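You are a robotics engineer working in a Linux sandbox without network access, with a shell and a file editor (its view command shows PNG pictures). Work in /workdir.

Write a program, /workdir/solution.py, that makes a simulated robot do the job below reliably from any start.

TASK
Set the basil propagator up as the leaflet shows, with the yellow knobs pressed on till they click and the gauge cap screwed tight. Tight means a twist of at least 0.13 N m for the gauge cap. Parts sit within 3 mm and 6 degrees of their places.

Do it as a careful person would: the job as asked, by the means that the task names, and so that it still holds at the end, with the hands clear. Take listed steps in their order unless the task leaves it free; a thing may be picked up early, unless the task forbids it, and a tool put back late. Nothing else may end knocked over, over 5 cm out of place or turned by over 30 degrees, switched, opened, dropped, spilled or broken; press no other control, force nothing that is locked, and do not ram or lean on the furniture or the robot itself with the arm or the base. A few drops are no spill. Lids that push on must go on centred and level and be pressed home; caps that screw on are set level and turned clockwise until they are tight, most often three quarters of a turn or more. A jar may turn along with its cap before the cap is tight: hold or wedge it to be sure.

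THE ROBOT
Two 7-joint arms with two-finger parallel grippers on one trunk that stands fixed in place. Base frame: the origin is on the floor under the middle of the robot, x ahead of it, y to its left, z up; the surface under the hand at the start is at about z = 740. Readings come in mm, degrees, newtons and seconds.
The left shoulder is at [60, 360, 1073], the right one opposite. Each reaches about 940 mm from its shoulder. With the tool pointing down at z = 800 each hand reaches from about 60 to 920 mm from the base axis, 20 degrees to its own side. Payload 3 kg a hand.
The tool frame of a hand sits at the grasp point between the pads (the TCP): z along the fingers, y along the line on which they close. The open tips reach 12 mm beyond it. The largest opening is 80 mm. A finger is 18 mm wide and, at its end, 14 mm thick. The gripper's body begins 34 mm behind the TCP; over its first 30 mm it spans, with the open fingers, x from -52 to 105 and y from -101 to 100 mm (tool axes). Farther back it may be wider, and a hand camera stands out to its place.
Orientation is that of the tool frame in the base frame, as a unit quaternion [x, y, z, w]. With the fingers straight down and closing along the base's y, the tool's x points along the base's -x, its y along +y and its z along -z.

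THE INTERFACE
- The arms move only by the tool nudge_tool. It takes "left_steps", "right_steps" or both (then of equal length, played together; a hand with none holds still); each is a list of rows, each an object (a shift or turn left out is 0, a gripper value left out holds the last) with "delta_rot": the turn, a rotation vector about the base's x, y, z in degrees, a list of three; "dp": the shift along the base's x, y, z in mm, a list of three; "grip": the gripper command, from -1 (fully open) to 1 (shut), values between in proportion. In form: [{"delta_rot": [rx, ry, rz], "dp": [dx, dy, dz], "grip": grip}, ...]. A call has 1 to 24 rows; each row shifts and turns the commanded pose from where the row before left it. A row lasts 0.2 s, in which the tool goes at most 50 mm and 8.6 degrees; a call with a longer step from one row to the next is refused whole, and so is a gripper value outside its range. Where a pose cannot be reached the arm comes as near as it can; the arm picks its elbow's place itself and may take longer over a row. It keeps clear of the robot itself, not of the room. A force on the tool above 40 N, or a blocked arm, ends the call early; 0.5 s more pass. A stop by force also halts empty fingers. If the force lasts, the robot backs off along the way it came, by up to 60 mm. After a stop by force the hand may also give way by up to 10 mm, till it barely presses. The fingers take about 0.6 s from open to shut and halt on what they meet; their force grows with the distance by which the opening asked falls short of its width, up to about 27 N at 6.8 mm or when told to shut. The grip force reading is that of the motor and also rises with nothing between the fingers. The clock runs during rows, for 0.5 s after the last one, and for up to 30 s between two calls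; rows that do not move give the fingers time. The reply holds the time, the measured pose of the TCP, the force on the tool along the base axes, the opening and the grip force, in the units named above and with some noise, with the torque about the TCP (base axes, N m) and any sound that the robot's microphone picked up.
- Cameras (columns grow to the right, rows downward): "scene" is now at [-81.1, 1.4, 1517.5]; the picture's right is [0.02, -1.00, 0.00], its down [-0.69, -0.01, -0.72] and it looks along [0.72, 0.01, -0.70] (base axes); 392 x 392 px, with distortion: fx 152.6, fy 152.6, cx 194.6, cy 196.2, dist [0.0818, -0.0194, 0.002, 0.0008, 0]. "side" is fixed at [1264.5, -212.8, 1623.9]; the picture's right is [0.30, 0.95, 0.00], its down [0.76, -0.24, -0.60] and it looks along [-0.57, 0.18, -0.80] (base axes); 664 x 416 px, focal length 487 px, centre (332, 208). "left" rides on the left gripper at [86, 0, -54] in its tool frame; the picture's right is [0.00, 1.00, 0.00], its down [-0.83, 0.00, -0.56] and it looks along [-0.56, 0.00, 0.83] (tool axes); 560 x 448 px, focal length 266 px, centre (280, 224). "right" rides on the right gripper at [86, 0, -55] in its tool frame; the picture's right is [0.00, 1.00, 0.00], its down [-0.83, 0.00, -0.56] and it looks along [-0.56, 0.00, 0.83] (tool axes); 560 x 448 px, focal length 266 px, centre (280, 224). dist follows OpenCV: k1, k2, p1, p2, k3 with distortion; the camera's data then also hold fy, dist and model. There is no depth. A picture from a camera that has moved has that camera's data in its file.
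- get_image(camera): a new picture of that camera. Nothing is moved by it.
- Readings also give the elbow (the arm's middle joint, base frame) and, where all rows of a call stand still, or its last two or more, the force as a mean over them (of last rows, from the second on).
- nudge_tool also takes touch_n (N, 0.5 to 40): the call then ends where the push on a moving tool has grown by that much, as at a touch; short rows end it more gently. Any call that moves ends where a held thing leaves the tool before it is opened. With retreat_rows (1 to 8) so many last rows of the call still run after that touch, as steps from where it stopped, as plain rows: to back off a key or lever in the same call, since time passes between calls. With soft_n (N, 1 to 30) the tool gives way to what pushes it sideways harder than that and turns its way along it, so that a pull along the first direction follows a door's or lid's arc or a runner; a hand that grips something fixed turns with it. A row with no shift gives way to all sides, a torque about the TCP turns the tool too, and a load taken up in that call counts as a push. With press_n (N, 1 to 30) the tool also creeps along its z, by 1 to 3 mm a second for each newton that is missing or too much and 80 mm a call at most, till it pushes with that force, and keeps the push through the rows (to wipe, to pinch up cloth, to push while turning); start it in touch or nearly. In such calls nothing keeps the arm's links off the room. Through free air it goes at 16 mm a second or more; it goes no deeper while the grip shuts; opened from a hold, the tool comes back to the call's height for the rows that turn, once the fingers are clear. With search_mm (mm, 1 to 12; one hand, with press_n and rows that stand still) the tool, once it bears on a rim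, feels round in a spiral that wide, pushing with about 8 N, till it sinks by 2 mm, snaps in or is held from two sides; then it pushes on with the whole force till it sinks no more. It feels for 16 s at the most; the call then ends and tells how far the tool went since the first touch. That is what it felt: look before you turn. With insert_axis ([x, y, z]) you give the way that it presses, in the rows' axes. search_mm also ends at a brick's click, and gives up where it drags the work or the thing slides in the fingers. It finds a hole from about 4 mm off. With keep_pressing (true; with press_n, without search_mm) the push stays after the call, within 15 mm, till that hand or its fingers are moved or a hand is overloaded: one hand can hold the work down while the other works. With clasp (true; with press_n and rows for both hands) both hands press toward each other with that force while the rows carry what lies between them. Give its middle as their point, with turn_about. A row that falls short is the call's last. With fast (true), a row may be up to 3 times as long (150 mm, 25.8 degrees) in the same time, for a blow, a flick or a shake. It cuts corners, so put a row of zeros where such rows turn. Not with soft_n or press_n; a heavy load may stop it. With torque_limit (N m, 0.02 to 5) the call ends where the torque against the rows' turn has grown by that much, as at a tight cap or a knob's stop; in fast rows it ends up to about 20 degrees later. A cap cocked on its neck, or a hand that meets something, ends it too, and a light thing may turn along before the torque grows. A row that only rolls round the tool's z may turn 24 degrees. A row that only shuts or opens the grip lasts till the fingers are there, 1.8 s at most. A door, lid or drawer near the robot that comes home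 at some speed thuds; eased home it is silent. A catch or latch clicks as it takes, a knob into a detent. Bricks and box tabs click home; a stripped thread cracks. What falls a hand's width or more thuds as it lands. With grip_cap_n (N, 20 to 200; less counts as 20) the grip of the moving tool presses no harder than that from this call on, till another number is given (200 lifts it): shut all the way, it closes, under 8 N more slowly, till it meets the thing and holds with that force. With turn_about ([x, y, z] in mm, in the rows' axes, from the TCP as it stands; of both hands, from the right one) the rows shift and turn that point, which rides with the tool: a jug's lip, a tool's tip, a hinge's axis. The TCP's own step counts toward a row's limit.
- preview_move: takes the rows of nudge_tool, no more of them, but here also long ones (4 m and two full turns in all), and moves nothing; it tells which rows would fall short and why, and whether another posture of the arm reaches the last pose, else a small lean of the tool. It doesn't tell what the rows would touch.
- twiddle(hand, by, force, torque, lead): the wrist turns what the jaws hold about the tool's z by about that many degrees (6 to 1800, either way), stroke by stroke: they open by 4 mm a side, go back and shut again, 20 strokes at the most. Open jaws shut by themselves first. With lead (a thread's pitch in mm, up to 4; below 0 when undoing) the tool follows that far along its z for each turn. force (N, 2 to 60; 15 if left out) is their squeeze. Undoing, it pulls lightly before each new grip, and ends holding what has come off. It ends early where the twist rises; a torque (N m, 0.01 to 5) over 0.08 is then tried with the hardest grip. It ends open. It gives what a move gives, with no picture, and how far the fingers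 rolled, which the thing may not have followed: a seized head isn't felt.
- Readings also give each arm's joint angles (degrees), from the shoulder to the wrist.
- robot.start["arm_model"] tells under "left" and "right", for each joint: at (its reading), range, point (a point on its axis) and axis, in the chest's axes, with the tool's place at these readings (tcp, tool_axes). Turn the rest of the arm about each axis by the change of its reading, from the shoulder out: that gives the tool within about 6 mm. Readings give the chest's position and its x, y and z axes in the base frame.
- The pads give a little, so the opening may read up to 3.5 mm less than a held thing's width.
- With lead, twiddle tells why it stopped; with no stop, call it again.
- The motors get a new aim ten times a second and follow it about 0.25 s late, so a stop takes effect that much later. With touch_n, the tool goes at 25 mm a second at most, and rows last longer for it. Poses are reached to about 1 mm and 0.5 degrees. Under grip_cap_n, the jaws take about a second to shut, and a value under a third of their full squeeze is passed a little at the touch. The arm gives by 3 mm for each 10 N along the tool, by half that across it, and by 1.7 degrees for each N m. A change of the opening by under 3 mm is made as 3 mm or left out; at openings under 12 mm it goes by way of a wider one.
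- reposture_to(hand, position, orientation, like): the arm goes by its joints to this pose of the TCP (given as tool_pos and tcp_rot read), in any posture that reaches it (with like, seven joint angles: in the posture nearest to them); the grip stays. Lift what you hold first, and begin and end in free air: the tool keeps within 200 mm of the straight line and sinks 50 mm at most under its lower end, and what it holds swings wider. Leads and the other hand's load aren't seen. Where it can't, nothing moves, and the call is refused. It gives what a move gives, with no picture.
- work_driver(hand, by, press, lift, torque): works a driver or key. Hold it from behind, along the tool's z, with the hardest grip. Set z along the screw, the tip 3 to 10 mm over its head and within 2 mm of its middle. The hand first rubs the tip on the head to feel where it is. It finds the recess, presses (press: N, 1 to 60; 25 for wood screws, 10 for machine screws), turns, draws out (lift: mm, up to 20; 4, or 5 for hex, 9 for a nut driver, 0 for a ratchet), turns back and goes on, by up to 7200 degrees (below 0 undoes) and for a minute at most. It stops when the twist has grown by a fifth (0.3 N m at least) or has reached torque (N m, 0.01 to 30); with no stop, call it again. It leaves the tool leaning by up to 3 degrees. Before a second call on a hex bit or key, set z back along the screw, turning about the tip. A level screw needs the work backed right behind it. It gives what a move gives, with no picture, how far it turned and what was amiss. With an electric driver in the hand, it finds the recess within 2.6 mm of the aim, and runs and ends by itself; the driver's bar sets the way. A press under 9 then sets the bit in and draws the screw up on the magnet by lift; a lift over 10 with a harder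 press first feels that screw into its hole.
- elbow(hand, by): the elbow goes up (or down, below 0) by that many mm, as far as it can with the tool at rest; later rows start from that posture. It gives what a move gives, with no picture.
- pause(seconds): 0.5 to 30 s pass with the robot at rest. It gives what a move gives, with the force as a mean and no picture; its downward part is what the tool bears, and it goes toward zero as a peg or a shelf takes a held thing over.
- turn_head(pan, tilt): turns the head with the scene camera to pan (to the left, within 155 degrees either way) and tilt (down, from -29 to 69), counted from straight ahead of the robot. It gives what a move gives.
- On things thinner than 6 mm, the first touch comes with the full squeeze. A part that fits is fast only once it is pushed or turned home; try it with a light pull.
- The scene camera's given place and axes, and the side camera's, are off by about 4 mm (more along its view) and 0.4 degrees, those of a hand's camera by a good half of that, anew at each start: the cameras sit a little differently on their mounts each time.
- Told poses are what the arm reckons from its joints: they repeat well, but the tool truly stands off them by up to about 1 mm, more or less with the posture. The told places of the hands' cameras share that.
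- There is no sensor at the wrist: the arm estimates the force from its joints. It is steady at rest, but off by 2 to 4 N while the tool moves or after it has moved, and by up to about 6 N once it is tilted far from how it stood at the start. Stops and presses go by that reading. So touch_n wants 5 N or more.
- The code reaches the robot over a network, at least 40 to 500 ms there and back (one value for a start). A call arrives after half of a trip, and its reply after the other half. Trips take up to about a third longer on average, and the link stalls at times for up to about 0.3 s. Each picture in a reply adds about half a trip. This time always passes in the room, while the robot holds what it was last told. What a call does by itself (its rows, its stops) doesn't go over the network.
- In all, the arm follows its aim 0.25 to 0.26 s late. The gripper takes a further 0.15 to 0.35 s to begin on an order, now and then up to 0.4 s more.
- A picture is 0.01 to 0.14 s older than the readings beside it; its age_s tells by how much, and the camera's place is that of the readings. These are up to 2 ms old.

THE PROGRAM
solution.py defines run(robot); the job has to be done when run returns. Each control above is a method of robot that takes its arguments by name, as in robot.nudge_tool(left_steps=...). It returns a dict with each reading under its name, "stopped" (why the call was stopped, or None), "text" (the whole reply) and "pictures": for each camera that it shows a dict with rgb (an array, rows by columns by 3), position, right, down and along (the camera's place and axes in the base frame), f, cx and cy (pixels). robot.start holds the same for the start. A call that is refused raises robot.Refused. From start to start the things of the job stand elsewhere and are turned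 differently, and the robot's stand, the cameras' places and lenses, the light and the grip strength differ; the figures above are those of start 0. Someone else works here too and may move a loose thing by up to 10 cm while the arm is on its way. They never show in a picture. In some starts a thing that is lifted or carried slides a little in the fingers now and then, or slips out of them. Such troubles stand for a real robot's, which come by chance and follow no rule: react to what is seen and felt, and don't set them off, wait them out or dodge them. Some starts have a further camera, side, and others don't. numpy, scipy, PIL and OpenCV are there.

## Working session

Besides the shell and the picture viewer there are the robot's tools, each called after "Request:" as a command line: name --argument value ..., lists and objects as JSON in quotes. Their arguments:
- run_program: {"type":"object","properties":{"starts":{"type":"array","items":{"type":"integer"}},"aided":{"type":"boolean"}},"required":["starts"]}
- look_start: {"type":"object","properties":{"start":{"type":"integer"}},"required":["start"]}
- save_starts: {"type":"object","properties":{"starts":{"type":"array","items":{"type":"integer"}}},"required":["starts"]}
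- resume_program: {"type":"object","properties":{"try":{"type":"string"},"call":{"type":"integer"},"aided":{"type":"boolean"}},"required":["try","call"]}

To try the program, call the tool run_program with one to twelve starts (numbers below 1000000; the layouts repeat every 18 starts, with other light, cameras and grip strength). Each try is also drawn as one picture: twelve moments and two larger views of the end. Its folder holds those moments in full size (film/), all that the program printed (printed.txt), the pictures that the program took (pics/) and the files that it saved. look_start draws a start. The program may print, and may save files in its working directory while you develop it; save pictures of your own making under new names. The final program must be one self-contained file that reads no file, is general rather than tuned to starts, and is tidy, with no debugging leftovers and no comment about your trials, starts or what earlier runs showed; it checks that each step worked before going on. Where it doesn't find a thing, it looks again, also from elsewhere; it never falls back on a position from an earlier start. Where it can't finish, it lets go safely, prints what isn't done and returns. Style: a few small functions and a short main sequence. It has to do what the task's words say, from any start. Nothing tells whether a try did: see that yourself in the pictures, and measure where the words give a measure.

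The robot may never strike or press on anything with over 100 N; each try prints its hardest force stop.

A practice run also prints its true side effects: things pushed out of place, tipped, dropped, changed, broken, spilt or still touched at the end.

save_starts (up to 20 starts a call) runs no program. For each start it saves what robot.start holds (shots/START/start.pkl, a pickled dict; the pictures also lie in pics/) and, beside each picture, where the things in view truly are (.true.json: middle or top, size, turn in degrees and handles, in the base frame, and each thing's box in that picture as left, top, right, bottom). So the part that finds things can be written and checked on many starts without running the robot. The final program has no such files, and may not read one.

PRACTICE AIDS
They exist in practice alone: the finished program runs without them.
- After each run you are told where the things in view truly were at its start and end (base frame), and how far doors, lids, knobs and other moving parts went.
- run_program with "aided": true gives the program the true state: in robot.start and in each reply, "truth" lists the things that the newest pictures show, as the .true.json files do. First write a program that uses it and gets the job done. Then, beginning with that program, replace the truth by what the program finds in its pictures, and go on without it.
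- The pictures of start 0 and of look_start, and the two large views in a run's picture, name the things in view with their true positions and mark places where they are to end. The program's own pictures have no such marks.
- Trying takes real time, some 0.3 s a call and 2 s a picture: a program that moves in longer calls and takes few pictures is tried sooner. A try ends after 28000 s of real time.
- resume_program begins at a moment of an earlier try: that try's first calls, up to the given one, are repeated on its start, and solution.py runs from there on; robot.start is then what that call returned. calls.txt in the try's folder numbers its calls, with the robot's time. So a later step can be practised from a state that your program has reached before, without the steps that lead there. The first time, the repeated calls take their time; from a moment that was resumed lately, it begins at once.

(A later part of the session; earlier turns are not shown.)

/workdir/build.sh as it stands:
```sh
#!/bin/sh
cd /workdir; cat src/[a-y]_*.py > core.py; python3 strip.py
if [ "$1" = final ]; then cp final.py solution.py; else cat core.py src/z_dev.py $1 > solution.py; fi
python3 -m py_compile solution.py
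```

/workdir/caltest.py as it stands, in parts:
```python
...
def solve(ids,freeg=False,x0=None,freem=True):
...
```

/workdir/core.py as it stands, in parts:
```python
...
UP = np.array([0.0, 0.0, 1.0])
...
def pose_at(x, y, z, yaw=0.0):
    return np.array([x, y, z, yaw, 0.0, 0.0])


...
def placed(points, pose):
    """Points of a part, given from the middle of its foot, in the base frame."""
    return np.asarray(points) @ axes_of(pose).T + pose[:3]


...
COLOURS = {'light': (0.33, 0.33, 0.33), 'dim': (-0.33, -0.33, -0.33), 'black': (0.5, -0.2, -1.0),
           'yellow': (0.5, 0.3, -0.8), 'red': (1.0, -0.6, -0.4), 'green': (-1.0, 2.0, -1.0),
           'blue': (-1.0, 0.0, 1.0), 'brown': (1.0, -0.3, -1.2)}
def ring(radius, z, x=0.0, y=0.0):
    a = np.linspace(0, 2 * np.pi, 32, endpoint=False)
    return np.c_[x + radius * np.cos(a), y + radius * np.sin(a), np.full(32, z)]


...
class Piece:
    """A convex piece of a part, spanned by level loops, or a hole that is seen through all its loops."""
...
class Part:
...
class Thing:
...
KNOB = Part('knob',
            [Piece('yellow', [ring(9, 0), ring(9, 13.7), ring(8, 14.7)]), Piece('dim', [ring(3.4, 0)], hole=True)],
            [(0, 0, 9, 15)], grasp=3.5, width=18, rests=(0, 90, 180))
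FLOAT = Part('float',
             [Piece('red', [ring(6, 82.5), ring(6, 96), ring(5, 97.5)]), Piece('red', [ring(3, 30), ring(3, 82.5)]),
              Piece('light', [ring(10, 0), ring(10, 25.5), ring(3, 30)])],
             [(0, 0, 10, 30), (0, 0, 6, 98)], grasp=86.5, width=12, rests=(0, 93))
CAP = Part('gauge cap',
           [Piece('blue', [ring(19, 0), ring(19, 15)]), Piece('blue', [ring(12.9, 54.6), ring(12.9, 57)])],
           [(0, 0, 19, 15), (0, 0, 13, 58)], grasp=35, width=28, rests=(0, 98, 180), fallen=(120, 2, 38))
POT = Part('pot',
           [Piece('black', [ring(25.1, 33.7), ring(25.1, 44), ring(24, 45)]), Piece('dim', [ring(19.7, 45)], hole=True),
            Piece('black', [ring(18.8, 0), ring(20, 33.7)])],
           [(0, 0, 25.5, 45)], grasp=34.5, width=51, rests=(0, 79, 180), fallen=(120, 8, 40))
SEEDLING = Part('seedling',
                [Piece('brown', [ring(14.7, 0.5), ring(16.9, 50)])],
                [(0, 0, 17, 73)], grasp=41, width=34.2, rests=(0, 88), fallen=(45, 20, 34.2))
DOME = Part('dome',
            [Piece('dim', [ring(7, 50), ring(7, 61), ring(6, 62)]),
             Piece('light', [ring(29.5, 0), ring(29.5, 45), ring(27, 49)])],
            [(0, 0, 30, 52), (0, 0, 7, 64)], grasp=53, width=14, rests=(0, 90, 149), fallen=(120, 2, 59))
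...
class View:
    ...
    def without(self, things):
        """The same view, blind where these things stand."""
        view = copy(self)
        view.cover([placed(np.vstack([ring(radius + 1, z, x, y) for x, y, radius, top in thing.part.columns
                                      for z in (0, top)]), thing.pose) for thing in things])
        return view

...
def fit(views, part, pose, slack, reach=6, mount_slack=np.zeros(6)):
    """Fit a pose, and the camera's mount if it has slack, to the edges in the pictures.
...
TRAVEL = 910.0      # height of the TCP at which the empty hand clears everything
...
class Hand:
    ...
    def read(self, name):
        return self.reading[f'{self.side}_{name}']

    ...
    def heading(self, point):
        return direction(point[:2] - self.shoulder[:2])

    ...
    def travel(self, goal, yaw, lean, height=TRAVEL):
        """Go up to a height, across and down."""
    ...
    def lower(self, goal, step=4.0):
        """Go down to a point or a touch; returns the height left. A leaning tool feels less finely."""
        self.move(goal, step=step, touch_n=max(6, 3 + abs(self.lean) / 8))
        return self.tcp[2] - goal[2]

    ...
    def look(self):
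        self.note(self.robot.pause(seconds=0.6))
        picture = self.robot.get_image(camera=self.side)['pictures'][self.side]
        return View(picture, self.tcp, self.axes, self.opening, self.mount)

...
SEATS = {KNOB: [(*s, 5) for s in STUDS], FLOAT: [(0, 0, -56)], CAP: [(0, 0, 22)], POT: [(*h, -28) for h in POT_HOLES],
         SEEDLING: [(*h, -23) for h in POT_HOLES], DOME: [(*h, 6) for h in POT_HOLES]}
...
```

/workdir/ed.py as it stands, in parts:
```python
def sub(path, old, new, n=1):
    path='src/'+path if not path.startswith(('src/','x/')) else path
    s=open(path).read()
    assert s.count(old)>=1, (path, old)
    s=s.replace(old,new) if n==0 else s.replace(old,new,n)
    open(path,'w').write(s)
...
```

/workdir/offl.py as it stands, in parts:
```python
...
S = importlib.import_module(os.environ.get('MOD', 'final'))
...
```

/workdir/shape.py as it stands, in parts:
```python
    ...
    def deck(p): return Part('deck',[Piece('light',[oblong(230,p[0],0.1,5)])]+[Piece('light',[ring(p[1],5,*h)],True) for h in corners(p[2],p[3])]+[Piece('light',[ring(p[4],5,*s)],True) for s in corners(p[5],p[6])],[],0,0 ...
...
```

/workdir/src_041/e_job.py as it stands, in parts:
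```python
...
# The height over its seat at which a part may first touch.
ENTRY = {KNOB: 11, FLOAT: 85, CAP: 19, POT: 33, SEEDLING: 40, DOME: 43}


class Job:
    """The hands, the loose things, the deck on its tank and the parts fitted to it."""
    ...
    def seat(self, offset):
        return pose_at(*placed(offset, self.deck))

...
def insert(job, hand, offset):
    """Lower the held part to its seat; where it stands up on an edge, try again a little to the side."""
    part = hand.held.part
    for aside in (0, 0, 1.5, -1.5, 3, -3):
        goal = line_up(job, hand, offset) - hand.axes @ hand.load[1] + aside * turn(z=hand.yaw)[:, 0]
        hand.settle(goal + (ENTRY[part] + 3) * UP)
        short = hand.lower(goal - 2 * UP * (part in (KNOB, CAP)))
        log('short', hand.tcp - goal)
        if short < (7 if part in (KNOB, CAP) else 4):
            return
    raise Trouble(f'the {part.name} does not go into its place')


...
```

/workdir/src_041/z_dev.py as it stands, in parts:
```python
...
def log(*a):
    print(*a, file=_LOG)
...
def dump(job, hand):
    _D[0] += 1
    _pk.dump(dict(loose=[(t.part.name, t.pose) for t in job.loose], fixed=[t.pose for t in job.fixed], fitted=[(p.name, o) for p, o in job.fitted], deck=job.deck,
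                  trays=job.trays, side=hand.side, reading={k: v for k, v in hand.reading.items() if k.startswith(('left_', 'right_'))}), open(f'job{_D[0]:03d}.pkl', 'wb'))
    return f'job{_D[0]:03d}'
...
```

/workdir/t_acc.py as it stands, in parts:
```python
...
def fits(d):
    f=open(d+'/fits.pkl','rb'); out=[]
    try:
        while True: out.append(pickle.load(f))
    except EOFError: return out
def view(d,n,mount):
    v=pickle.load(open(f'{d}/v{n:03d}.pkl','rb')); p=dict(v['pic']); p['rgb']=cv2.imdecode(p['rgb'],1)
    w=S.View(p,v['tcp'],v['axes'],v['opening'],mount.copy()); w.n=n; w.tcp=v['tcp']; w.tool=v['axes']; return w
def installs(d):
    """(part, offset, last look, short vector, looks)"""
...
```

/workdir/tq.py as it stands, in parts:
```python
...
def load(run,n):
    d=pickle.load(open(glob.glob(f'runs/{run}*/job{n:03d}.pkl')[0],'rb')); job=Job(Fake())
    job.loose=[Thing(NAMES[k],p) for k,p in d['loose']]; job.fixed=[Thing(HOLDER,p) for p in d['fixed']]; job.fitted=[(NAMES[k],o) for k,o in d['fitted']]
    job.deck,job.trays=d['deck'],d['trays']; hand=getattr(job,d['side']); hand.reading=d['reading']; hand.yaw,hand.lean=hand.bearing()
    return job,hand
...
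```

```bash
cd /workdir && cat > t_acc5.py <<'EOF'
from t_acc import *
for d in sorted(glob.glob('runs/041_start*')+glob.glob('runs/036_start*')):
    F=fits(d); I=installs(d); L=open(d+'/log.txt').read().split('\n')
    for i in I:
        if i['part']=='pot' and i['after']:
            dk=[g for g in F if g[0]==i['before'] and g[1]=='deck'][0]; dk2=[g for g in F if g[0]==[i['after']] and g[1]=='deck'][0]
            ch=S.placed(i['off'],dk2[3])-S.placed(i['off'],dk[3])
            f=[f for f in F if f[0]==[i['after']] and f[1]=='pot'][0]
            if np.hypot(*ch[:2])>0.9:
                k=next(j for j,l in enumerate(L) if l.startswith(f"  look {i['after']} "))
                s=max(j for j in range(k) if L[j].startswith('short ['))
                fe=max(j for j in range(k) if L[j].startswith('FETCH'))
                print(d[5:],i['off'][:2],'deck moved',ch[:2],round(dk2[3][3]-dk[3][3],1),'pot err',(f[3]-f[2])[:2],'short',i['short'],re.findall(r'F \[.*?\]',L[s-2]+L[s-1]+L[s+1]),L[fe].split(']')[0][10:], 'w',L[s-1].split(' w ')[1][:4])
EOF
python t_acc5.py
```

```text
036_start309 (-53, -41) deck moved [0.5 2. ] 0.1 pot err [-0.9 -1.3] short [0.8 0.2 0.9] ['F [0.3, -0.8, 1.4]', 'F [-1.1, -0.3, 4.1]', 'F [-1.5, -1.2, 4.6]'] [  0.  -35.5 -22.8  12.5 w 48.7
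036_start309 (53, 41) deck moved [ 1.1 -0. ] -0.2 pot err [-0.2 -1.2] short [ 0.7 -0.   1.1] ['F [-1.4, 0.4, 0.6]', 'F [-1.2, -0.5, 4.1]', 'F [-2.3, -0.4, 4.3]'] [ 0.  11.9 88.6  6.8 w 48.7
036_start309 (-53, 41) deck moved [-0.4  1.3] -0.2 pot err [ 0.7 -0.7] short [0.6 0.3 1. ] ['F [-0.6, -0.3, 2.4]', 'F [-1.1, -0.5, 3.8]', 'F [-0.7, -1.4, 4.7]'] [ 0.  73.  11.1 11.3 w 48.7
036_start311 (53, 41) deck moved [-1.3 -0.1] 0.1 pot err [ 0. -1.] short [ 0.3 -0.2  0.5] ['F [0.3, 0.2, 0.7]', 'F [1.2, 2.2, 3.0]', 'F [2.8, 2.2, 2.9]'] [ 0.   8.3 94.7  6.5 w 48.4
036_start311 (-53, 41) deck moved [0.7 1.6] -0.4 pot err [-1.7 -0.5] short [-0.5 -0.1 -0.5] ['F [-0.1, 0.6, 1.0]', 'F [0.5, 0.2, 1.0]', 'F [0.6, 0.1, 1.1]'] [ 0.  56.4 16.5  9.3 w 48.2
036_start313 (-53, -41) deck moved [0.6 1.7] -0.2 pot err [ 0.2 -0.9] short [0.5 0.1 0.4] ['F [0.5, -2.8, -0.1]', 'F [0.5, -2.7, 0.3]', 'F [1.1, -1.6, 2.4]'] [  0.   63.3 -13.7   8.8 w 48.6
036_start314 (-53, -41) deck moved [0.1 1.3] 0.0 pot err [ 0.2 -1.2] short [ 0.8 -0.4 -0. ] ['F [0.2, 1.7, 0.2]', 'F [-0.3, 1.4, 1.7]', 'F [-0.5, 1.6, 1.7]'] [  0.  -41.2 -17.1  14.  w 48.7
036_start315 (53, -41) deck moved [-0.5  1.6] 0.1 pot err [-1.4 -0.8] short [-0.2  0.   0.9] ['F [-0.9, -0.6, -0.7]', 'F [0.2, -1.4, 1.5]', 'F [0.8, -1.5, 2.3]'] [  0.  -44.9  17.7  14.3 w 48.0
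036_start315 (-53, -41) deck moved [-0.1 -1.5] -0.3 pot err [0.4 1.1] short [ 0.5 -0.1  0.1] ['F [-0.1, -1.3, -0.1]', 'F [-1.4, -1.3, 0.8]', 'F [-1.2, -1.1, 0.3]'] [  0.    4.1 -20.4   6.6 w 48.5
036_start315 (53, 41) deck moved [-1.   1.2] 0.1 pot err [0.3 0.1] short [0.  0.8 0.4] ['F [-1.3, -1.5, 0.5]', 'F [-0.6, -0.7, 1.5]', 'F [-0.3, -1.0, 3.7]'] [ 0.   3.2 91.2  6.3 w 48.6
036_start315 (-53, 41) deck moved [ 0.  -1.1] 0.0 pot err [-0.  1.] short [-0.   0.3  0.4] ['F [0.1, -1.1, 0.3]', 'F [-0.8, -1.3, 0.4]', 'F [-0.8, -0.2, 1.3]'] [  6.  -17.5  12.3   7.8 w 47.7
036_start316 (-53, -41) deck moved [0.5 1.2] -0.0 pot err [-0.8 -1.1] short [-0.1 -0.1 -0.1] ['F [-0.6, 2.5, 1.6]', 'F [-2.0, 0.2, 0.6]', 'F [-1.9, 0.1, 0.4]'] [  0.  -44.7 -22.2  11.8 w 48.2
041_start1024 (53, 41) deck moved [-2.6 -0.1] 0.7 pot err [-0.6 -1.1] short [-0.2  0.5  0.7] ['F [-1.6, -0.5, 0.5]', 'F [-1.2, 0.3, 3.2]', 'F [-1.1, -0.1, 3.9]'] [ 0.   7.8 94.7  6.5 w 48.2
041_start1026 (-53, -41) deck moved [0.2 1.1] -0.2 pot err [-0.2 -1. ] short [-0.1 -1.1 -0. ] ['F [1.4, -1.6, -0.1]', 'F [-0.4, -0.7, 1.2]', 'F [-0.3, -0.5, 1.2]'] [  0.   71.9 -14.3   9.  w 48.8
041_start1031 (53, -41) deck moved [-0.6  1.3] 0.1 pot err [-0.8  0.4] short [0.  0.1 0.4] ['F [1.1, -1.0, -0.1]', 'F [-0.1, -0.8, -0.4]', 'F [-0.1, -0.8, -0.2]'] [ 0.  47.6 21.6 11.9 w 48.1
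041_start1032 (53, 41) deck moved [-1.5 -0.2] -0.1 pot err [ 0.7 -0.4] short [ 0.2 -0.1  0.4] ['F [-2.5, -0.9, -0.3]', 'F [-2.3, -1.8, 4.2]', 'F [-1.4, -1.3, 3.8]'] [ 0.   4.1 91.   6.6 w 48.5
041_start1033 (53, -41) deck moved [ 0.7 -0.8] -0.1 pot err [-0.7  0.1] short [0.3 0.1 0.6] ['F [0.0, 0.1, 0.0]', 'F [1.1, -0.7, 2.9]', 'F [0.5, 0.2, 2.7]'] [  0.  -44.1  23.6  10.1 w 48.0
041_start1033 (53, 41) deck moved [0.  2.3] -0.0 pot err [-1.6  0.2] short [ 0.5 -0.2  0.8] ['F [1.6, -0.1, 0.8]', 'F [1.3, -0.8, 3.0]', 'F [0.3, -1.8, 3.5]'] [  0.   61.7 -12.8   7.5 w 48.1
041_start1034 (53, -41) deck moved [-0.4  1.5] 0.1 pot err [-0.3 -0.7] short [0.2 0.4 0.1] ['F [-0.1, 0.6, 1.0]', 'F [0.3, 0.0, 1.5]', 'F [0.1, 0.2, 0.8]'] [ 0.  35.7 20.8 11.6 w 48.8
041_start1035 (53, 41) deck moved [1.3 0.4] -0.4 pot err [-0.9  0.2] short [ 0.1  0.5 -0.2] ['F [-0.2, 1.7, 2.2]', 'F [-0.6, 0.1, 2.9]', 'F [-0.7, 0.5, 2.3]'] [ 0.  63.3 91.2  8.8 w 48.7
041_start310 (-53, -41) deck moved [0.4 1.2] -0.2 pot err [-1.  -0.5] short [-0.1 -0.1  0.4] ['F [-1.2, -0.9, 1.9]', 'F [-3.2, 0.0, 1.4]', 'F [-2.6, -0.1, 1.4]'] [  0.  -45.6 -21.3  11.4 w 47.9
```

```bash
cd /workdir && python - <<'EOF'
from ed import *
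sub('e_job.py', """ENTRY = {KNOB: 11, FLOAT: 85, CAP: 19, POT: 33, SEEDLING: 40, DOME: 43}
""", """ENTRY = {KNOB: 11, FLOAT: 85, CAP: 19, POT: 33, SEEDLING: 40, DOME: 43}
# The height over its seat to which a part is lowered; at a pot the fingertips must stay off the deck.
RELEASE = {KNOB: -2, FLOAT: 0, CAP: -2, POT: 1.3, SEEDLING: 0, DOME: 0}
""")
sub('e_job.py', "hand.lower(goal - 2 * UP * (part in (KNOB, CAP)))", "hand.lower(goal + RELEASE[part] * UP)")
EOF
cat > x_measure.py <<'EOF'
CAP_MIN = 110
_install = install
def install(job, hand, part, offset):
    _install(job, hand, part, offset)
    if part in (POT, SEEDLING, DOME):
        yaw = hand.yaw
        side = min((yaw - 90, yaw + 90), key=lambda y: abs(y - hand.heading(job.seat(offset)) + 50 * hand.sign))
        hand.travel(np.r_[job.seat(offset)[:2], TRAVEL], side, 0.0)
        v = hand.look()
        log('SIDE', v.n)
EOF
./build.sh x_measure.py; diff <(cat src_041/e_job.py) src/e_job.py
```

```text
undefined set()
unused {'__init__', '_'}
 unused in slide_tank {'job'}
long [] lines 1498
12a13,14
> # The height over its seat to which a part is lowered; at a pot the fingertips must stay off the deck.
> RELEASE = {KNOB: -2, FLOAT: 0, CAP: -2, POT: 1.3, SEEDLING: 0, DOME: 0}
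400c402
<         short = hand.lower(goal - 2 * UP * (part in (KNOB, CAP)))
---
>         short = hand.lower(goal + RELEASE[part] * UP)
```

```bash
cd /workdir && md5sum solution.py && tail -12 solution.py && grep -n "RELEASE" solution.py && ls -d runs/04[3-9]* | tail -3
```

```text
cfe364dd8fb7da9d544c5d7ec3677e71  solution.py
        log(traceback.format_exc()); print('CRASH', traceback.format_exc().splitlines()[-1][:200])
        for c in ('scene', 'left', 'right'): robot.get_image(camera=c)
CAP_MIN = 110
_install = install
def install(job, hand, part, offset):
    _install(job, hand, part, offset)
    if part in (POT, SEEDLING, DOME):
        yaw = hand.yaw
        side = min((yaw - 90, yaw + 90), key=lambda y: abs(y - hand.heading(job.seat(offset)) + 50 * hand.sign))
        hand.travel(np.r_[job.seat(offset)[:2], TRAVEL], side, 0.0)
        v = hand.look()
        log('SIDE', v.n)
850:RELEASE = {KNOB: -2, FLOAT: 0, CAP: -2, POT: 1.3, SEEDLING: 0, DOME: 0}
1238:        short = hand.lower(goal + RELEASE[part] * UP)
runs/043_start1045
runs/043_start1046
runs/043_start1047
```

Request:
run_program --starts '[1036,1037,1038,1039,1040,1041,1042,1043,1044,1046]' --aided true

```text
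start 1036: the program ran to its end; ended at 1319 s after 771 calls; force stops 0; side effects: none; picture: runs/044_start1036/film.png
truly, at the start (base frame, mm): propagator tank middle [766.0, 4.0, 778.0], turned -21.0 degrees; planting deck middle [656.0, 297.0, 758.0], turned -92.0 degrees; level float middle [837.0, 341.0, 796.0], turned -92.0 degrees; seedling pot middle [584.0, -217.0, 766.0], turned -90.0 degrees; basil seedling middle [584.0, -299.0, 780.0], turned 180.0 degrees; clear dome middle [583.0, -384.0, 776.0], turned -90.0 degrees; seedling pot middle [662.0, -217.0, 766.0], turned -90.0 degrees; basil seedling middle [662.0, -299.0, 780.0], turned -145.0 degrees; clear dome middle [661.0, -384.0, 776.0], turned -90.0 degrees; seedling pot middle [740.0, -217.0, 766.0], turned -90.0 degrees; basil seedling middle [740.0, -299.0, 780.0], turned -110.0 degrees; clear dome middle [739.0, -384.0, 776.0], turned -90.0 degrees; seedling pot middle [818.0, -217.0, 766.0], turned -90.0 degrees; basil seedling middle [818.0, -299.0, 780.0], turned -75.0 degrees; clear dome middle [817.0, -384.0, 776.0], turned -90.0 degrees; locking knob middle [783.0, 319.0, 751.0], turned -4.0 degrees
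truly, at the end (base frame, mm): propagator tank middle [615.0, 7.0, 778.0], turned 91.0 degrees; planting deck middle [615.0, 7.0, 814.0], turned -89.0 degrees; level float middle [614.0, 6.0, 793.0], turned -112.0 degrees; seedling pot middle [658.0, -45.0, 794.0], turned -58.0 degrees; basil seedling middle [656.0, 61.0, 811.0], turned -172.0 degrees; clear dome middle [575.0, -47.0, 838.0], turned -57.0 degrees; seedling pot middle [575.0, -47.0, 794.0], turned -152.0 degrees; basil seedling middle [658.0, -46.0, 811.0], turned -164.0 degrees; clear dome middle [574.0, 58.0, 838.0], turned -48.0 degrees; seedling pot middle [574.0, 59.0, 794.0], turned -16.0 degrees; basil seedling middle [574.0, 59.0, 811.0], turned -26.0 degrees; clear dome middle [658.0, -46.0, 838.0], turned -61.0 degrees; seedling pot middle [656.0, 61.0, 794.0], turned -116.0 degrees; basil seedling middle [575.0, -47.0, 811.0], turned -69.0 degrees; clear dome middle [655.0, 61.0, 838.0], turned -53.0 degrees; locking knob middle [682.0, 111.0, 814.0], turned -10.0 degrees
The propagator is set up.

start 1037: the program ran to its end; ended at 1477 s after 755 calls; force stops 0; side effects: none; picture: runs/044_start1037/film.png
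truly, at the start (base frame, mm): propagator tank middle [809.0, -38.0, 778.0], turned -84.0 degrees; planting deck middle [661.0, 251.0, 758.0], turned -93.0 degrees; level float middle [843.0, 292.0, 796.0], turned -93.0 degrees; seedling pot middle [624.0, -266.0, 766.0], turned -84.0 degrees; basil seedling middle [632.0, -347.0, 780.0], turned -174.0 degrees; clear dome middle [641.0, -432.0, 776.0], turned -84.0 degrees; seedling pot middle [701.0, -258.0, 766.0], turned -84.0 degrees; basil seedling middle [710.0, -339.0, 780.0], turned -139.0 degrees; clear dome middle [718.0, -424.0, 776.0], turned -84.0 degrees; seedling pot middle [779.0, -250.0, 766.0], turned -84.0 degrees; basil seedling middle [787.0, -331.0, 780.0], turned -104.0 degrees; clear dome middle [796.0, -416.0, 776.0], turned -84.0 degrees; seedling pot middle [856.0, -242.0, 766.0], turned -84.0 degrees; basil seedling middle [865.0, -323.0, 780.0], turned -69.0 degrees; clear dome middle [873.0, -408.0, 776.0], turned -84.0 degrees; locking knob middle [786.0, 292.0, 751.0], turned 156.0 degrees
truly, at the end (base frame, mm): propagator tank middle [640.0, -48.0, 778.0], turned -88.0 degrees; planting deck middle [640.0, -48.0, 814.0], turned -88.0 degrees; level float middle [640.0, -48.0, 793.0], turned -121.0 degrees; seedling pot middle [678.0, 5.0, 794.0], turned -22.0 degrees; basil seedling middle [597.0, 4.0, 811.0], turned 179.0 degrees; clear dome middle [597.0, 2.0, 838.0], turned -43.0 degrees; seedling pot middle [597.0, 4.0, 794.0], turned -37.0 degrees; basil seedling middle [683.0, -100.0, 811.0], turned -149.0 degrees; clear dome middle [682.0, -100.0, 838.0], turned -56.0 degrees; seedling pot middle [683.0, -99.0, 794.0], turned -110.0 degrees; basil seedling middle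 [679.0, 6.0, 811.0], turned -86.0 degrees; clear dome middle [678.0, 5.0, 838.0], turned -49.0 degrees; seedling pot middle [601.0, -103.0, 794.0], turned -58.0 degrees; basil seedling middle [600.0, -103.0, 811.0], turned -57.0 degrees; clear dome middle [600.0, -103.0, 838.0], turned -55.0 degrees; locking knob middle [704.0, 58.0, 814.0], turned 170.0 degrees
Trouble: the pot is not where it was seen.
The propagator is set up.

start 1038: the program ran to its end; ended at 1578 s after 807 calls; force stops 0; side effects: none; picture: runs/044_start1038/film.png
truly, at the start (base frame, mm): propagator tank middle [838.0, -54.0, 778.0], turned -100.0 degrees; planting deck middle [659.0, 237.0, 758.0], turned -89.0 degrees; level float middle [838.0, 290.0, 796.0], turned -89.0 degrees; seedling pot middle [620.0, -258.0, 766.0], turned -92.0 degrees; basil seedling middle [617.0, -340.0, 780.0], turned 178.0 degrees; clear dome middle [615.0, -425.0, 776.0], turned -92.0 degrees; seedling pot middle [698.0, -261.0, 766.0], turned -92.0 degrees; basil seedling middle [695.0, -343.0, 780.0], turned -147.0 degrees; clear dome middle [693.0, -428.0, 776.0], turned -92.0 degrees; seedling pot middle [776.0, -263.0, 766.0], turned -92.0 degrees; basil seedling middle [773.0, -345.0, 780.0], turned -112.0 degrees; clear dome middle [771.0, -430.0, 776.0], turned -92.0 degrees; seedling pot middle [854.0, -266.0, 766.0], turned -92.0 degrees; basil seedling middle [851.0, -348.0, 780.0], turned -77.0 degrees; clear dome middle [849.0, -433.0, 776.0], turned -92.0 degrees; locking knob middle [910.0, 240.0, 747.0], turned -78.0 degrees
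truly, at the end (base frame, mm): propagator tank middle [635.0, -48.0, 778.0], turned -90.0 degrees; planting deck middle [635.0, -48.0, 814.0], turned -90.0 degrees; level float middle [634.0, -47.0, 793.0], turned -130.0 degrees; seedling pot middle [677.0, 5.0, 794.0], turned -31.0 degrees; basil seedling middle [678.0, 6.0, 811.0], turned -163.0 degrees; clear dome middle [595.0, -102.0, 838.0], turned -59.0 degrees; seedling pot middle [677.0, -101.0, 794.0], turned -128.0 degrees; basil seedling middle [677.0, -101.0, 811.0], turned -165.0 degrees; clear dome middle [595.0, 6.0, 838.0], turned -51.0 degrees; seedling pot middle [595.0, 5.0, 794.0], turned -66.0 degrees; basil seedling middle [595.0, 6.0, 811.0], turned -19.0 degrees; clear dome middle [677.0, -101.0, 838.0], turned -63.0 degrees; seedling pot middle [594.0, -102.0, 794.0], turned -123.0 degrees; basil seedling middle [596.0, -101.0, 811.0], turned -72.0 degrees; clear dome middle [677.0, 5.0, 838.0], turned -56.0 degrees; locking knob middle [568.0, 55.0, 814.0], turned -110.0 degrees
The propagator is set up.

start 1039: the program ran to its end; ended at 1290 s after 766 calls; force stops 0; side effects: none; picture: runs/044_start1039/film.png
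truly, at the start (base frame, mm): propagator tank middle [785.0, -24.0, 778.0], turned 174.0 degrees; planting deck middle [648.0, 234.0, 758.0], turned -89.0 degrees; level float middle [827.0, 288.0, 796.0], turned -89.0 degrees; seedling pot middle [619.0, -254.0, 766.0], turned -97.0 degrees; basil seedling middle [609.0, -335.0, 780.0], turned 173.0 degrees; clear dome middle [599.0, -419.0, 776.0], turned -97.0 degrees; seedling pot middle [696.0, -263.0, 766.0], turned -97.0 degrees; basil seedling middle [686.0, -344.0, 780.0], turned -152.0 degrees; clear dome middle [676.0, -429.0, 776.0], turned -97.0 degrees; seedling pot middle [773.0, -272.0, 766.0], turned -97.0 degrees; basil seedling middle [764.0, -354.0, 780.0], turned -117.0 degrees; clear dome middle [753.0, -438.0, 776.0], turned -97.0 degrees; seedling pot middle [851.0, -282.0, 766.0], turned -97.0 degrees; basil seedling middle [841.0, -363.0, 780.0], turned -82.0 degrees; clear dome middle [831.0, -447.0, 776.0], turned -97.0 degrees; locking knob middle [892.0, 259.0, 747.0], turned 36.0 degrees
truly, at the end (base frame, mm): propagator tank middle [629.0, -51.0, 778.0], turned -90.0 degrees; planting deck middle [628.0, -51.0, 814.0], turned -90.0 degrees; level float middle [631.0, -51.0, 793.0], turned -130.0 degrees; seedling pot middle [670.0, -104.0, 794.0], turned -55.0 degrees; basil seedling middle [669.0, 2.0, 811.0], turned -179.0 degrees; clear dome middle [670.0, 2.0, 838.0], turned -63.0 degrees; seedling pot middle [587.0, 1.0, 794.0], turned -62.0 degrees; basil seedling middle [670.0, -105.0, 811.0], turned -171.0 degrees; clear dome middle [669.0, -105.0, 838.0], turned -68.0 degrees; seedling pot middle [588.0, -104.0, 794.0], turned -149.0 degrees; basil seedling middle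 [587.0, -1.0, 811.0], turned -23.0 degrees; clear dome middle [587.0, 0.0, 838.0], turned -56.0 degrees; seedling pot middle [670.0, 2.0, 794.0], turned -112.0 degrees; basil seedling middle [587.0, -104.0, 811.0], turned -75.0 degrees; clear dome middle [588.0, -105.0, 838.0], turned -65.0 degrees; locking knob middle [561.0, 53.0, 814.0], turned -9.0 degrees
The propagator is set up.

start 1040: the program ran to its end; ended at 1435 s after 876 calls; force stops 0; side effects: none; picture: runs/044_start1040/film.png
truly, at the start (base frame, mm): propagator tank middle [694.0, -78.0, 778.0], turned 9.0 degrees; planting deck middle [681.0, 241.0, 758.0], turned -91.0 degrees; level float middle [862.0, 288.0, 796.0], turned -91.0 degrees; seedling pot middle [601.0, -262.0, 766.0], turned -91.0 degrees; basil seedling middle [599.0, -344.0, 780.0], turned 179.0 degrees; clear dome middle [597.0, -429.0, 776.0], turned -91.0 degrees; seedling pot middle [679.0, -264.0, 766.0], turned -91.0 degrees; basil seedling middle [677.0, -346.0, 780.0], turned -146.0 degrees; clear dome middle [675.0, -431.0, 776.0], turned -91.0 degrees; seedling pot middle [757.0, -266.0, 766.0], turned -91.0 degrees; basil seedling middle [755.0, -348.0, 780.0], turned -111.0 degrees; clear dome middle [753.0, -433.0, 776.0], turned -91.0 degrees; seedling pot middle [835.0, -268.0, 766.0], turned -91.0 degrees; basil seedling middle [833.0, -350.0, 780.0], turned -76.0 degrees; clear dome middle [831.0, -435.0, 776.0], turned -91.0 degrees; locking knob middle [896.0, 338.0, 751.0], turned -57.0 degrees
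truly, at the end (base frame, mm): propagator tank middle [626.0, -46.0, 778.0], turned 90.0 degrees; planting deck middle [627.0, -47.0, 814.0], turned -90.0 degrees; level float middle [627.0, -45.0, 793.0], turned -131.0 degrees; seedling pot middle [668.0, -101.0, 794.0], turned -68.0 degrees; basil seedling middle [668.0, 5.0, 811.0], turned -172.0 degrees; clear dome middle [586.0, -101.0, 838.0], turned -58.0 degrees; seedling pot middle [586.0, -100.0, 794.0], turned -144.0 degrees; basil seedling middle [668.0, -100.0, 811.0], turned -165.0 degrees; clear dome middle [587.0, 5.0, 838.0], turned -50.0 degrees; seedling pot middle [586.0, 5.0, 794.0], turned -4.0 degrees; basil seedling middle [586.0, 5.0, 811.0], turned -28.0 degrees; clear dome middle [668.0, -100.0, 838.0], turned -62.0 degrees; seedling pot middle [668.0, 5.0, 794.0], turned -108.0 degrees; basil seedling middle [586.0, -100.0, 811.0], turned -70.0 degrees; clear dome middle [668.0, 4.0, 838.0], turned -54.0 degrees; locking knob middle [559.0, 57.0, 814.0], turned -81.0 degrees
The propagator is set up.

start 1041: the program ran to its end; ended at 1475 s after 860 calls; force stops 0; side effects: none; picture: runs/044_start1041/film.png
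truly, at the start (base frame, mm): propagator tank middle [736.0, -60.0, 778.0], turned 86.0 degrees; planting deck middle [665.0, 237.0, 758.0], turned -87.0 degrees; level float middle [843.0, 295.0, 796.0], turned -87.0 degrees; seedling pot middle [593.0, -273.0, 766.0], turned -91.0 degrees; basil seedling middle [592.0, -355.0, 780.0], turned 179.0 degrees; clear dome middle [591.0, -440.0, 776.0], turned -91.0 degrees; seedling pot middle [671.0, -274.0, 766.0], turned -91.0 degrees; basil seedling middle [670.0, -356.0, 780.0], turned -146.0 degrees; clear dome middle [669.0, -441.0, 776.0], turned -91.0 degrees; seedling pot middle [749.0, -275.0, 766.0], turned -91.0 degrees; basil seedling middle [748.0, -357.0, 780.0], turned -111.0 degrees; clear dome middle [747.0, -442.0, 776.0], turned -91.0 degrees; seedling pot middle [827.0, -276.0, 766.0], turned -91.0 degrees; basil seedling middle [826.0, -358.0, 780.0], turned -76.0 degrees; clear dome middle [825.0, -443.0, 776.0], turned -91.0 degrees; locking knob middle [864.0, 363.0, 751.0], turned 92.0 degrees
truly, at the end (base frame, mm): propagator tank middle [620.0, -52.0, 778.0], turned 91.0 degrees; planting deck middle [621.0, -52.0, 814.0], turned -89.0 degrees; level float middle [620.0, -51.0, 793.0], turned -128.0 degrees; seedling pot middle [663.0, -105.0, 794.0], turned -67.0 degrees; basil seedling middle [662.0, 2.0, 811.0], turned -163.0 degrees; clear dome middle [581.0, -107.0, 838.0], turned -57.0 degrees; seedling pot middle [581.0, -106.0, 794.0], turned -152.0 degrees; basil seedling middle [665.0, -105.0, 811.0], turned -164.0 degrees; clear dome middle [578.0, -2.0, 838.0], turned -48.0 degrees; seedling pot middle [578.0, -1.0, 794.0], turned -3.0 degrees; basil seedling middle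 [579.0, -2.0, 811.0], turned -16.0 degrees; clear dome middle [663.0, -105.0, 838.0], turned -61.0 degrees; seedling pot middle [661.0, 3.0, 794.0], turned -116.0 degrees; basil seedling middle [581.0, -106.0, 811.0], turned -60.0 degrees; clear dome middle [661.0, 2.0, 838.0], turned -54.0 degrees; locking knob middle [686.0, 53.0, 814.0], turned 67.0 degrees
The propagator is set up.

start 1042: the program ran to its end; ended at 1213 s after 737 calls; force stops 0; side effects: none; picture: runs/044_start1042/film.png
truly, at the start (base frame, mm): propagator tank middle [791.0, -50.0, 778.0], turned -16.0 degrees; planting deck middle [684.0, 241.0, 758.0], turned -87.0 degrees; level float middle [861.0, 300.0, 796.0], turned -87.0 degrees; seedling pot middle [608.0, -273.0, 766.0], turned -91.0 degrees; basil seedling middle [607.0, -355.0, 780.0], turned 179.0 degrees; clear dome middle [605.0, -440.0, 776.0], turned -91.0 degrees; seedling pot middle [686.0, -274.0, 766.0], turned -91.0 degrees; basil seedling middle [685.0, -356.0, 780.0], turned -146.0 degrees; clear dome middle [683.0, -441.0, 776.0], turned -91.0 degrees; seedling pot middle [764.0, -276.0, 766.0], turned -91.0 degrees; basil seedling middle [763.0, -358.0, 780.0], turned -111.0 degrees; clear dome middle [761.0, -443.0, 776.0], turned -91.0 degrees; seedling pot middle [842.0, -277.0, 766.0], turned -91.0 degrees; basil seedling middle [841.0, -359.0, 780.0], turned -76.0 degrees; clear dome middle [839.0, -444.0, 776.0], turned -91.0 degrees; locking knob middle [828.0, 370.0, 751.0], turned -85.0 degrees
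truly, at the end (base frame, mm): propagator tank middle [637.0, -45.0, 778.0], turned 89.0 degrees; planting deck middle [638.0, -46.0, 814.0], turned -91.0 degrees; level float middle [637.0, -45.0, 793.0], turned -128.0 degrees; seedling pot middle [679.0, -100.0, 794.0], turned -68.0 degrees; basil seedling middle [681.0, 7.0, 811.0], turned -171.0 degrees; clear dome middle [597.0, -97.0, 838.0], turned -57.0 degrees; seedling pot middle [598.0, 8.0, 794.0], turned -65.0 degrees; basil seedling middle [679.0, -100.0, 811.0], turned -164.0 degrees; clear dome middle [598.0, 7.0, 838.0], turned -49.0 degrees; seedling pot middle [597.0, -97.0, 794.0], turned -151.0 degrees; basil seedling middle [598.0, 8.0, 811.0], turned -27.0 degrees; clear dome middle [678.0, -100.0, 838.0], turned -62.0 degrees; seedling pot middle [680.0, 7.0, 794.0], turned -116.0 degrees; basil seedling middle [596.0, -99.0, 811.0], turned -70.0 degrees; clear dome middle [680.0, 7.0, 838.0], turned -55.0 degrees; locking knob middle [571.0, 59.0, 814.0], turned -27.0 degrees
The propagator is set up.

start 1043: the program ran to its end; ended at 1358 s after 861 calls; force stops 0; side effects: none; picture: runs/044_start1043/film.png
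truly, at the start (base frame, mm): propagator tank middle [782.0, -51.0, 778.0], turned 4.0 degrees; planting deck middle [667.0, 248.0, 758.0], turned -88.0 degrees; level float middle [845.0, 303.0, 796.0], turned -88.0 degrees; seedling pot middle [616.0, -267.0, 766.0], turned -92.0 degrees; basil seedling middle [614.0, -349.0, 780.0], turned 178.0 degrees; clear dome middle [611.0, -434.0, 776.0], turned -92.0 degrees; seedling pot middle [694.0, -270.0, 766.0], turned -92.0 degrees; basil seedling middle [692.0, -351.0, 780.0], turned -147.0 degrees; clear dome middle [689.0, -436.0, 776.0], turned -92.0 degrees; seedling pot middle [772.0, -272.0, 766.0], turned -92.0 degrees; basil seedling middle [770.0, -354.0, 780.0], turned -112.0 degrees; clear dome middle [767.0, -439.0, 776.0], turned -92.0 degrees; seedling pot middle [850.0, -274.0, 766.0], turned -92.0 degrees; basil seedling middle [847.0, -356.0, 780.0], turned -77.0 degrees; clear dome middle [845.0, -441.0, 776.0], turned -92.0 degrees; locking knob middle [870.0, 355.0, 751.0], turned 137.0 degrees
truly, at the end (base frame, mm): propagator tank middle [639.0, -37.0, 778.0], turned 91.0 degrees; planting deck middle [639.0, -37.0, 814.0], turned -89.0 degrees; level float middle [638.0, -36.0, 793.0], turned -129.0 degrees; seedling pot middle [682.0, -90.0, 794.0], turned -67.0 degrees; basil seedling middle [680.0, 17.0, 811.0], turned -161.0 degrees; clear dome middle [599.0, -90.0, 838.0], turned -57.0 degrees; seedling pot middle [597.0, 15.0, 794.0], turned -5.0 degrees; basil seedling middle [683.0, -91.0, 811.0], turned -164.0 degrees; clear dome middle [597.0, 15.0, 838.0], turned -49.0 degrees; seedling pot middle [598.0, -90.0, 794.0], turned -152.0 degrees; basil seedling middle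 [597.0, 16.0, 811.0], turned -17.0 degrees; clear dome middle [682.0, -90.0, 838.0], turned -62.0 degrees; seedling pot middle [680.0, 16.0, 794.0], turned -106.0 degrees; basil seedling middle [599.0, -91.0, 811.0], turned -61.0 degrees; clear dome middle [680.0, 16.0, 838.0], turned -55.0 degrees; locking knob middle [570.0, 66.0, 814.0], turned 108.0 degrees
Trouble: the gauge cap is not where it was seen.
The propagator is set up.

start 1044: the program ran to its end; ended at 1392 s after 820 calls; force stops 0; side effects: none; picture: runs/044_start1044/film.png
truly, at the start (base frame, mm): propagator tank middle [698.0, -28.0, 778.0], turned -175.0 degrees; planting deck middle [670.0, 291.0, 758.0], turned -90.0 degrees; level float middle [850.0, 341.0, 796.0], turned -90.0 degrees; seedling pot middle [633.0, -224.0, 766.0], turned -89.0 degrees; basil seedling middle [635.0, -306.0, 780.0], turned -179.0 degrees; clear dome middle [637.0, -391.0, 776.0], turned -89.0 degrees; seedling pot middle [711.0, -222.0, 766.0], turned -89.0 degrees; basil seedling middle [713.0, -304.0, 780.0], turned -144.0 degrees; clear dome middle [715.0, -389.0, 776.0], turned -89.0 degrees; seedling pot middle [789.0, -221.0, 766.0], turned -89.0 degrees; basil seedling middle [791.0, -303.0, 780.0], turned -109.0 degrees; clear dome middle [793.0, -388.0, 776.0], turned -89.0 degrees; seedling pot middle [867.0, -219.0, 766.0], turned -89.0 degrees; basil seedling middle [869.0, -301.0, 780.0], turned -74.0 degrees; clear dome middle [871.0, -386.0, 776.0], turned -89.0 degrees; locking knob middle [813.0, 418.0, 751.0], turned -134.0 degrees
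truly, at the end (base frame, mm): propagator tank middle [647.0, 10.0, 778.0], turned -90.0 degrees; planting deck middle [647.0, 10.0, 814.0], turned -90.0 degrees; level float middle [648.0, 12.0, 793.0], turned -120.0 degrees; seedling pot middle [689.0, 63.0, 794.0], turned -38.0 degrees; basil seedling middle [690.0, 63.0, 811.0], turned -170.0 degrees; clear dome middle [605.0, 64.0, 838.0], turned -48.0 degrees; seedling pot middle [688.0, -44.0, 794.0], turned -115.0 degrees; basil seedling middle [688.0, -43.0, 811.0], turned -162.0 degrees; clear dome middle [689.0, -45.0, 838.0], turned -59.0 degrees; seedling pot middle [606.0, 64.0, 794.0], turned -72.0 degrees; basil seedling middle [606.0, 63.0, 811.0], turned -26.0 degrees; clear dome middle [689.0, 64.0, 838.0], turned -52.0 degrees; seedling pot middle [606.0, -43.0, 794.0], turned -68.0 degrees; basil seedling middle [605.0, -43.0, 811.0], turned -69.0 degrees; clear dome middle [606.0, -43.0, 838.0], turned -57.0 degrees; locking knob middle [578.0, -92.0, 814.0], turned -180.0 degrees
The propagator is set up.

start 1046: the program ran to its end; ended at 1317 s after 770 calls; force stops 0; side effects: none; picture: runs/044_start1046/film.png
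truly, at the start (base frame, mm): propagator tank middle [726.0, -75.0, 778.0], turned -168.0 degrees; planting deck middle [663.0, 238.0, 758.0], turned -89.0 degrees; level float middle [842.0, 290.0, 796.0], turned -89.0 degrees; seedling pot middle [623.0, -261.0, 766.0], turned -93.0 degrees; basil seedling middle [619.0, -343.0, 780.0], turned 177.0 degrees; clear dome middle [615.0, -428.0, 776.0], turned -93.0 degrees; seedling pot middle [701.0, -264.0, 766.0], turned -93.0 degrees; basil seedling middle [697.0, -346.0, 780.0], turned -148.0 degrees; clear dome middle [693.0, -431.0, 776.0], turned -93.0 degrees; seedling pot middle [779.0, -268.0, 766.0], turned -93.0 degrees; basil seedling middle [775.0, -350.0, 780.0], turned -113.0 degrees; clear dome middle [771.0, -435.0, 776.0], turned -93.0 degrees; seedling pot middle [857.0, -272.0, 766.0], turned -93.0 degrees; basil seedling middle [853.0, -354.0, 780.0], turned -78.0 degrees; clear dome middle [849.0, -439.0, 776.0], turned -93.0 degrees; locking knob middle [784.0, 329.0, 751.0], turned -179.0 degrees
truly, at the end (base frame, mm): propagator tank middle [637.0, -50.0, 778.0], turned -89.0 degrees; planting deck middle [638.0, -50.0, 814.0], turned -90.0 degrees; level float middle [636.0, -51.0, 793.0], turned -119.0 degrees; seedling pot middle [679.0, 3.0, 794.0], turned -22.0 degrees; basil seedling middle [679.0, 3.0, 811.0], turned -164.0 degrees; clear dome middle [598.0, -104.0, 838.0], turned -60.0 degrees; seedling pot middle [679.0, -102.0, 794.0], turned -129.0 degrees; basil seedling middle [679.0, -102.0, 811.0], turned -167.0 degrees; clear dome middle [596.0, 3.0, 838.0], turned -52.0 degrees; seedling pot middle [597.0, -104.0, 794.0], turned -145.0 degrees; basil seedling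 middle [597.0, 4.0, 811.0], turned -20.0 degrees; clear dome middle [679.0, -102.0, 838.0], turned -64.0 degrees; seedling pot middle [595.0, 3.0, 794.0], turned -135.0 degrees; basil seedling middle [597.0, -104.0, 811.0], turned -65.0 degrees; clear dome middle [679.0, 3.0, 838.0], turned -56.0 degrees; locking knob middle [706.0, -152.0, 814.0], turned 147.0 degrees
The propagator is set up.
```

```bash
cd /workdir && python - <<'EOF'
import pickle,glob
d='runs/044_start1039'
fs=sorted(glob.glob(d+'/t[0-9]*.pkl')); print(len(fs))
t=pickle.load(open(fs[-1],'rb')); print(type(t)); print(t[:3] if isinstance(t,list) else t)
EOF
cat > t_acc6.py <<'EOF'
from t_acc import *
S.COLOURS['soil']=(1.0,-0.4,-0.1)
TOP=S.Part('seedling',[S.Piece('soil',[S.ring(16.9,50)])],S.SEEDLING.columns)
MODEL={'pot':S.POT_RIM,'seedling':TOP,'dome':S.DOME}
PART={'pot':S.POT,'seedling':S.SEEDLING,'dome':S.DOME}
def level(A):
    h=np.array([-A[0,0],-A[1,0]]); h/=np.linalg.norm(h); return np.array([-h,[-h[1],h[0]]])
def one(d):
    F=fits(d); I=installs(d); out=[]; done=[(p,o) for p in (S.KNOB,S.CAP) for o in S.SEATS[p]]
    for i in I:
        if i['part'] not in MODEL or not i['after']: continue
        done.append((PART[i['part']],i['off']))
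        f=[f for f in F if f[0]==[i['after']] and f[1]=='deck'][0]
        res=[]; Bs=[]
        for n in (i['after'],i['looks'][-1]):
            v=view(d,n,f[5]); th=[S.Thing(p,S.pose_at(*S.placed(o,f[3]))) for p,o in done]
            dk,m=S.fit([v.without(th)],S.DECK,f[3],S.FLAT,10); seat=S.pose_at(*S.placed(i['off'],dk))
            pose,mm=S.fit([v],MODEL[i['part']],seat,S.SHIFT,6); res.append((pose-seat)[:2]); Bs.append(level(v.tool))
        true=np.linalg.solve(np.array([Bs[0][1],Bs[1][1]]),[res[0]@Bs[0][1],res[1]@Bs[1][1]])
        p=[g for g in F if g[0]==i['before'] and g[1]=='pot' and i['part']!='pot']
        dk=[g for g in F if g[0]==i['before'] and g[1]=='deck'][0]
        B=Bs[0]
        out.append(dict(d=d,i=i,part=i['part'],err=B@true,one=B@res[0],short=B@i['short'][:2],aim=B@(p[0][3]-p[0][2])[:2]/2 if p else np.zeros(2),
                        moved=B@(S.placed(i['off'],f[3])-S.placed(i['off'],dk[3]))[:2],H=np.array(i['hand'][-2:]),B=B,base=true,mount=f[5]))
    return out
if __name__=='__main__':
    with Pool(2) as p: R=[x for r in p.map(one,sorted(glob.glob(f'runs/{sys.argv[1]}_start*'))) for x in r]
    pickle.dump(R,open('v/acc.pkl','wb')); np.set_printoptions(precision=2)
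    for k in MODEL:
        r=[x for x in R if x['part']==k]; g=lambda n:np.array([x[n] for x in r])
        print(k,len(r))
        for n in ('err','one','short','aim','moved'): print('  ',n,g(n).mean(0),g(n).std(0))
        rest=g('err')-g('short')-g('aim'); print('   rest',rest.mean(0),rest.std(0))
        e=np.hypot(*g('err').T); print('   |err|',np.percentile(e,[50,75,90,100]))
        H=g('H'); X=np.c_[H[:,0,0],H[:,0,2],H[:,1,0],H[:,1,2],np.ones(len(r))]; c,*_=np.linalg.lstsq(X,rest[:,0],rcond=None); print('   x ~ h50x,h50z,h15x,h15z,1',c,(rest[:,0]-X@c).std().round(2))
        for j in np.argsort(-e)[:3]: print('     ',r[j]['d'][-4:],r[j]['i']['off'],r[j]['err'],r[j]['base'],r[j]['short'],r[j]['aim'])
EOF
python t_acc6.py 044
```

```text
148
<class 'list'>
[{'name': 'propagator tank', 'centre': [629.0, -51.0, 778.0], 'size': [230.0, 160.0, 76.0], 'yaw': -90.0, 'tilt': 0, 'foot_top_z': [740.0, 816.0]}, {'name': 'planting deck', 'centre': [628.0, -51.0, 814.0], 'size': [230.0, 160.0, 28.0], 'yaw': -90.0, 'tilt': 0, 'foot_top_z': [800.0, 828.0]}, {'name': 'level float', 'centre': [631.0, -51.0, 793.0], 'size': [20.0, 20.0, 98.0], 'yaw': -130.0, 'tilt': 0, 'foot_top_z': [744.0, 842.0]}]
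pot 40
   err [-0.1  -0.05] [0.63 0.38]
   one [ 0.42 -0.05] [0.6  0.38]
   short [-0.05 -0.05] [0.35 0.28]
   aim [0. 0.] [0. 0.]
   moved [-0.01 -0.01] [0.15 0.18]
   rest [-0.06  0.01] [0.56 0.29]
   |err| [0.66 0.91 1.08 1.33]
   x ~ h50x,h50z,h15x,h15z,1 [-0.25 -0.04  0.55  0.31 -0.38] 0.52
      1037 (53, -41, -28) [ 1.32 -0.15] [-1.18 -0.6 ] [ 0.54 -0.01] [0. 0.]
      1036 (53, 41, -28) [ 1.09 -0.57] [ 0.55 -1.09] [-0.11 -0.7 ] [0. 0.]
      1036 (-53, -41, -28) [-1.22 -0.01] [ 1.19 -0.27] [-0.14 -0.17] [0. 0.]
seedling 40
   err [-0.17 -0.13] [0.96 0.48]
   one [ 0.84 -0.13] [1.21 0.48]
   short [-0.02 -0.07] [0.37 0.35]
   aim [ 0.07 -0.  ] [0.28 0.23]
   moved [-0.01  0.  ] [0.17 0.22]
   rest [-0.23 -0.05] [0.84 0.41]
   |err| [1.   1.24 1.61 2.76]
   x ~ h50x,h50z,h15x,h15z,1 [ 1.64  0.13 -0.5  -0.04  0.43] 0.57
      1039 (53, 41, -23) [ 2.76 -0.14] [ 0.34 -2.74] [0.5  0.04] [0.09 0.28]
      1041 (53, 41, -23) [ 1.94 -0.14] [ 0.29 -1.92] [-0.5  -0.04] [0.59 0.15]
      1041 (-53, -41, -23) [-1.69 -0.4 ] [ 1.51 -0.87] [-0.18 -0.26] [ 0.32 -0.33]
dome 40
   err [ 0.07 -0.37] [0.68 0.73]
   one [-0.15 -0.37] [0.66 0.73]
   short [-0.15 -0.13] [0.32 0.43]
   aim [ 0.21 -0.12] [0.26 0.28]
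   moved [-0.02 -0.03] [0.15 0.26]
   rest [ 0.01 -0.12] [0.62 0.42]
   |err| [1.04 1.28 1.43 2.  ]
   x ~ h50x,h50z,h15x,h15z,1 [ 0.16 -0.09  1.12  0.05 -0.54] 0.36
      1039 (53, 41, 6) [ 0.81 -1.83] [ 0.37 -1.96] [-0.85 -0.7 ] [ 0.66 -0.45]
      1040 (53, -41, 6) [ 1.55 -0.8 ] [-0.92 -1.48] [ 0.07 -0.31] [ 0.51 -0.13]
      1041 (53, 41, 6) [ 1.23 -1.2 ] [-0.33 -1.69] [-0.38 -0.51] [ 0.64 -0.54]
```

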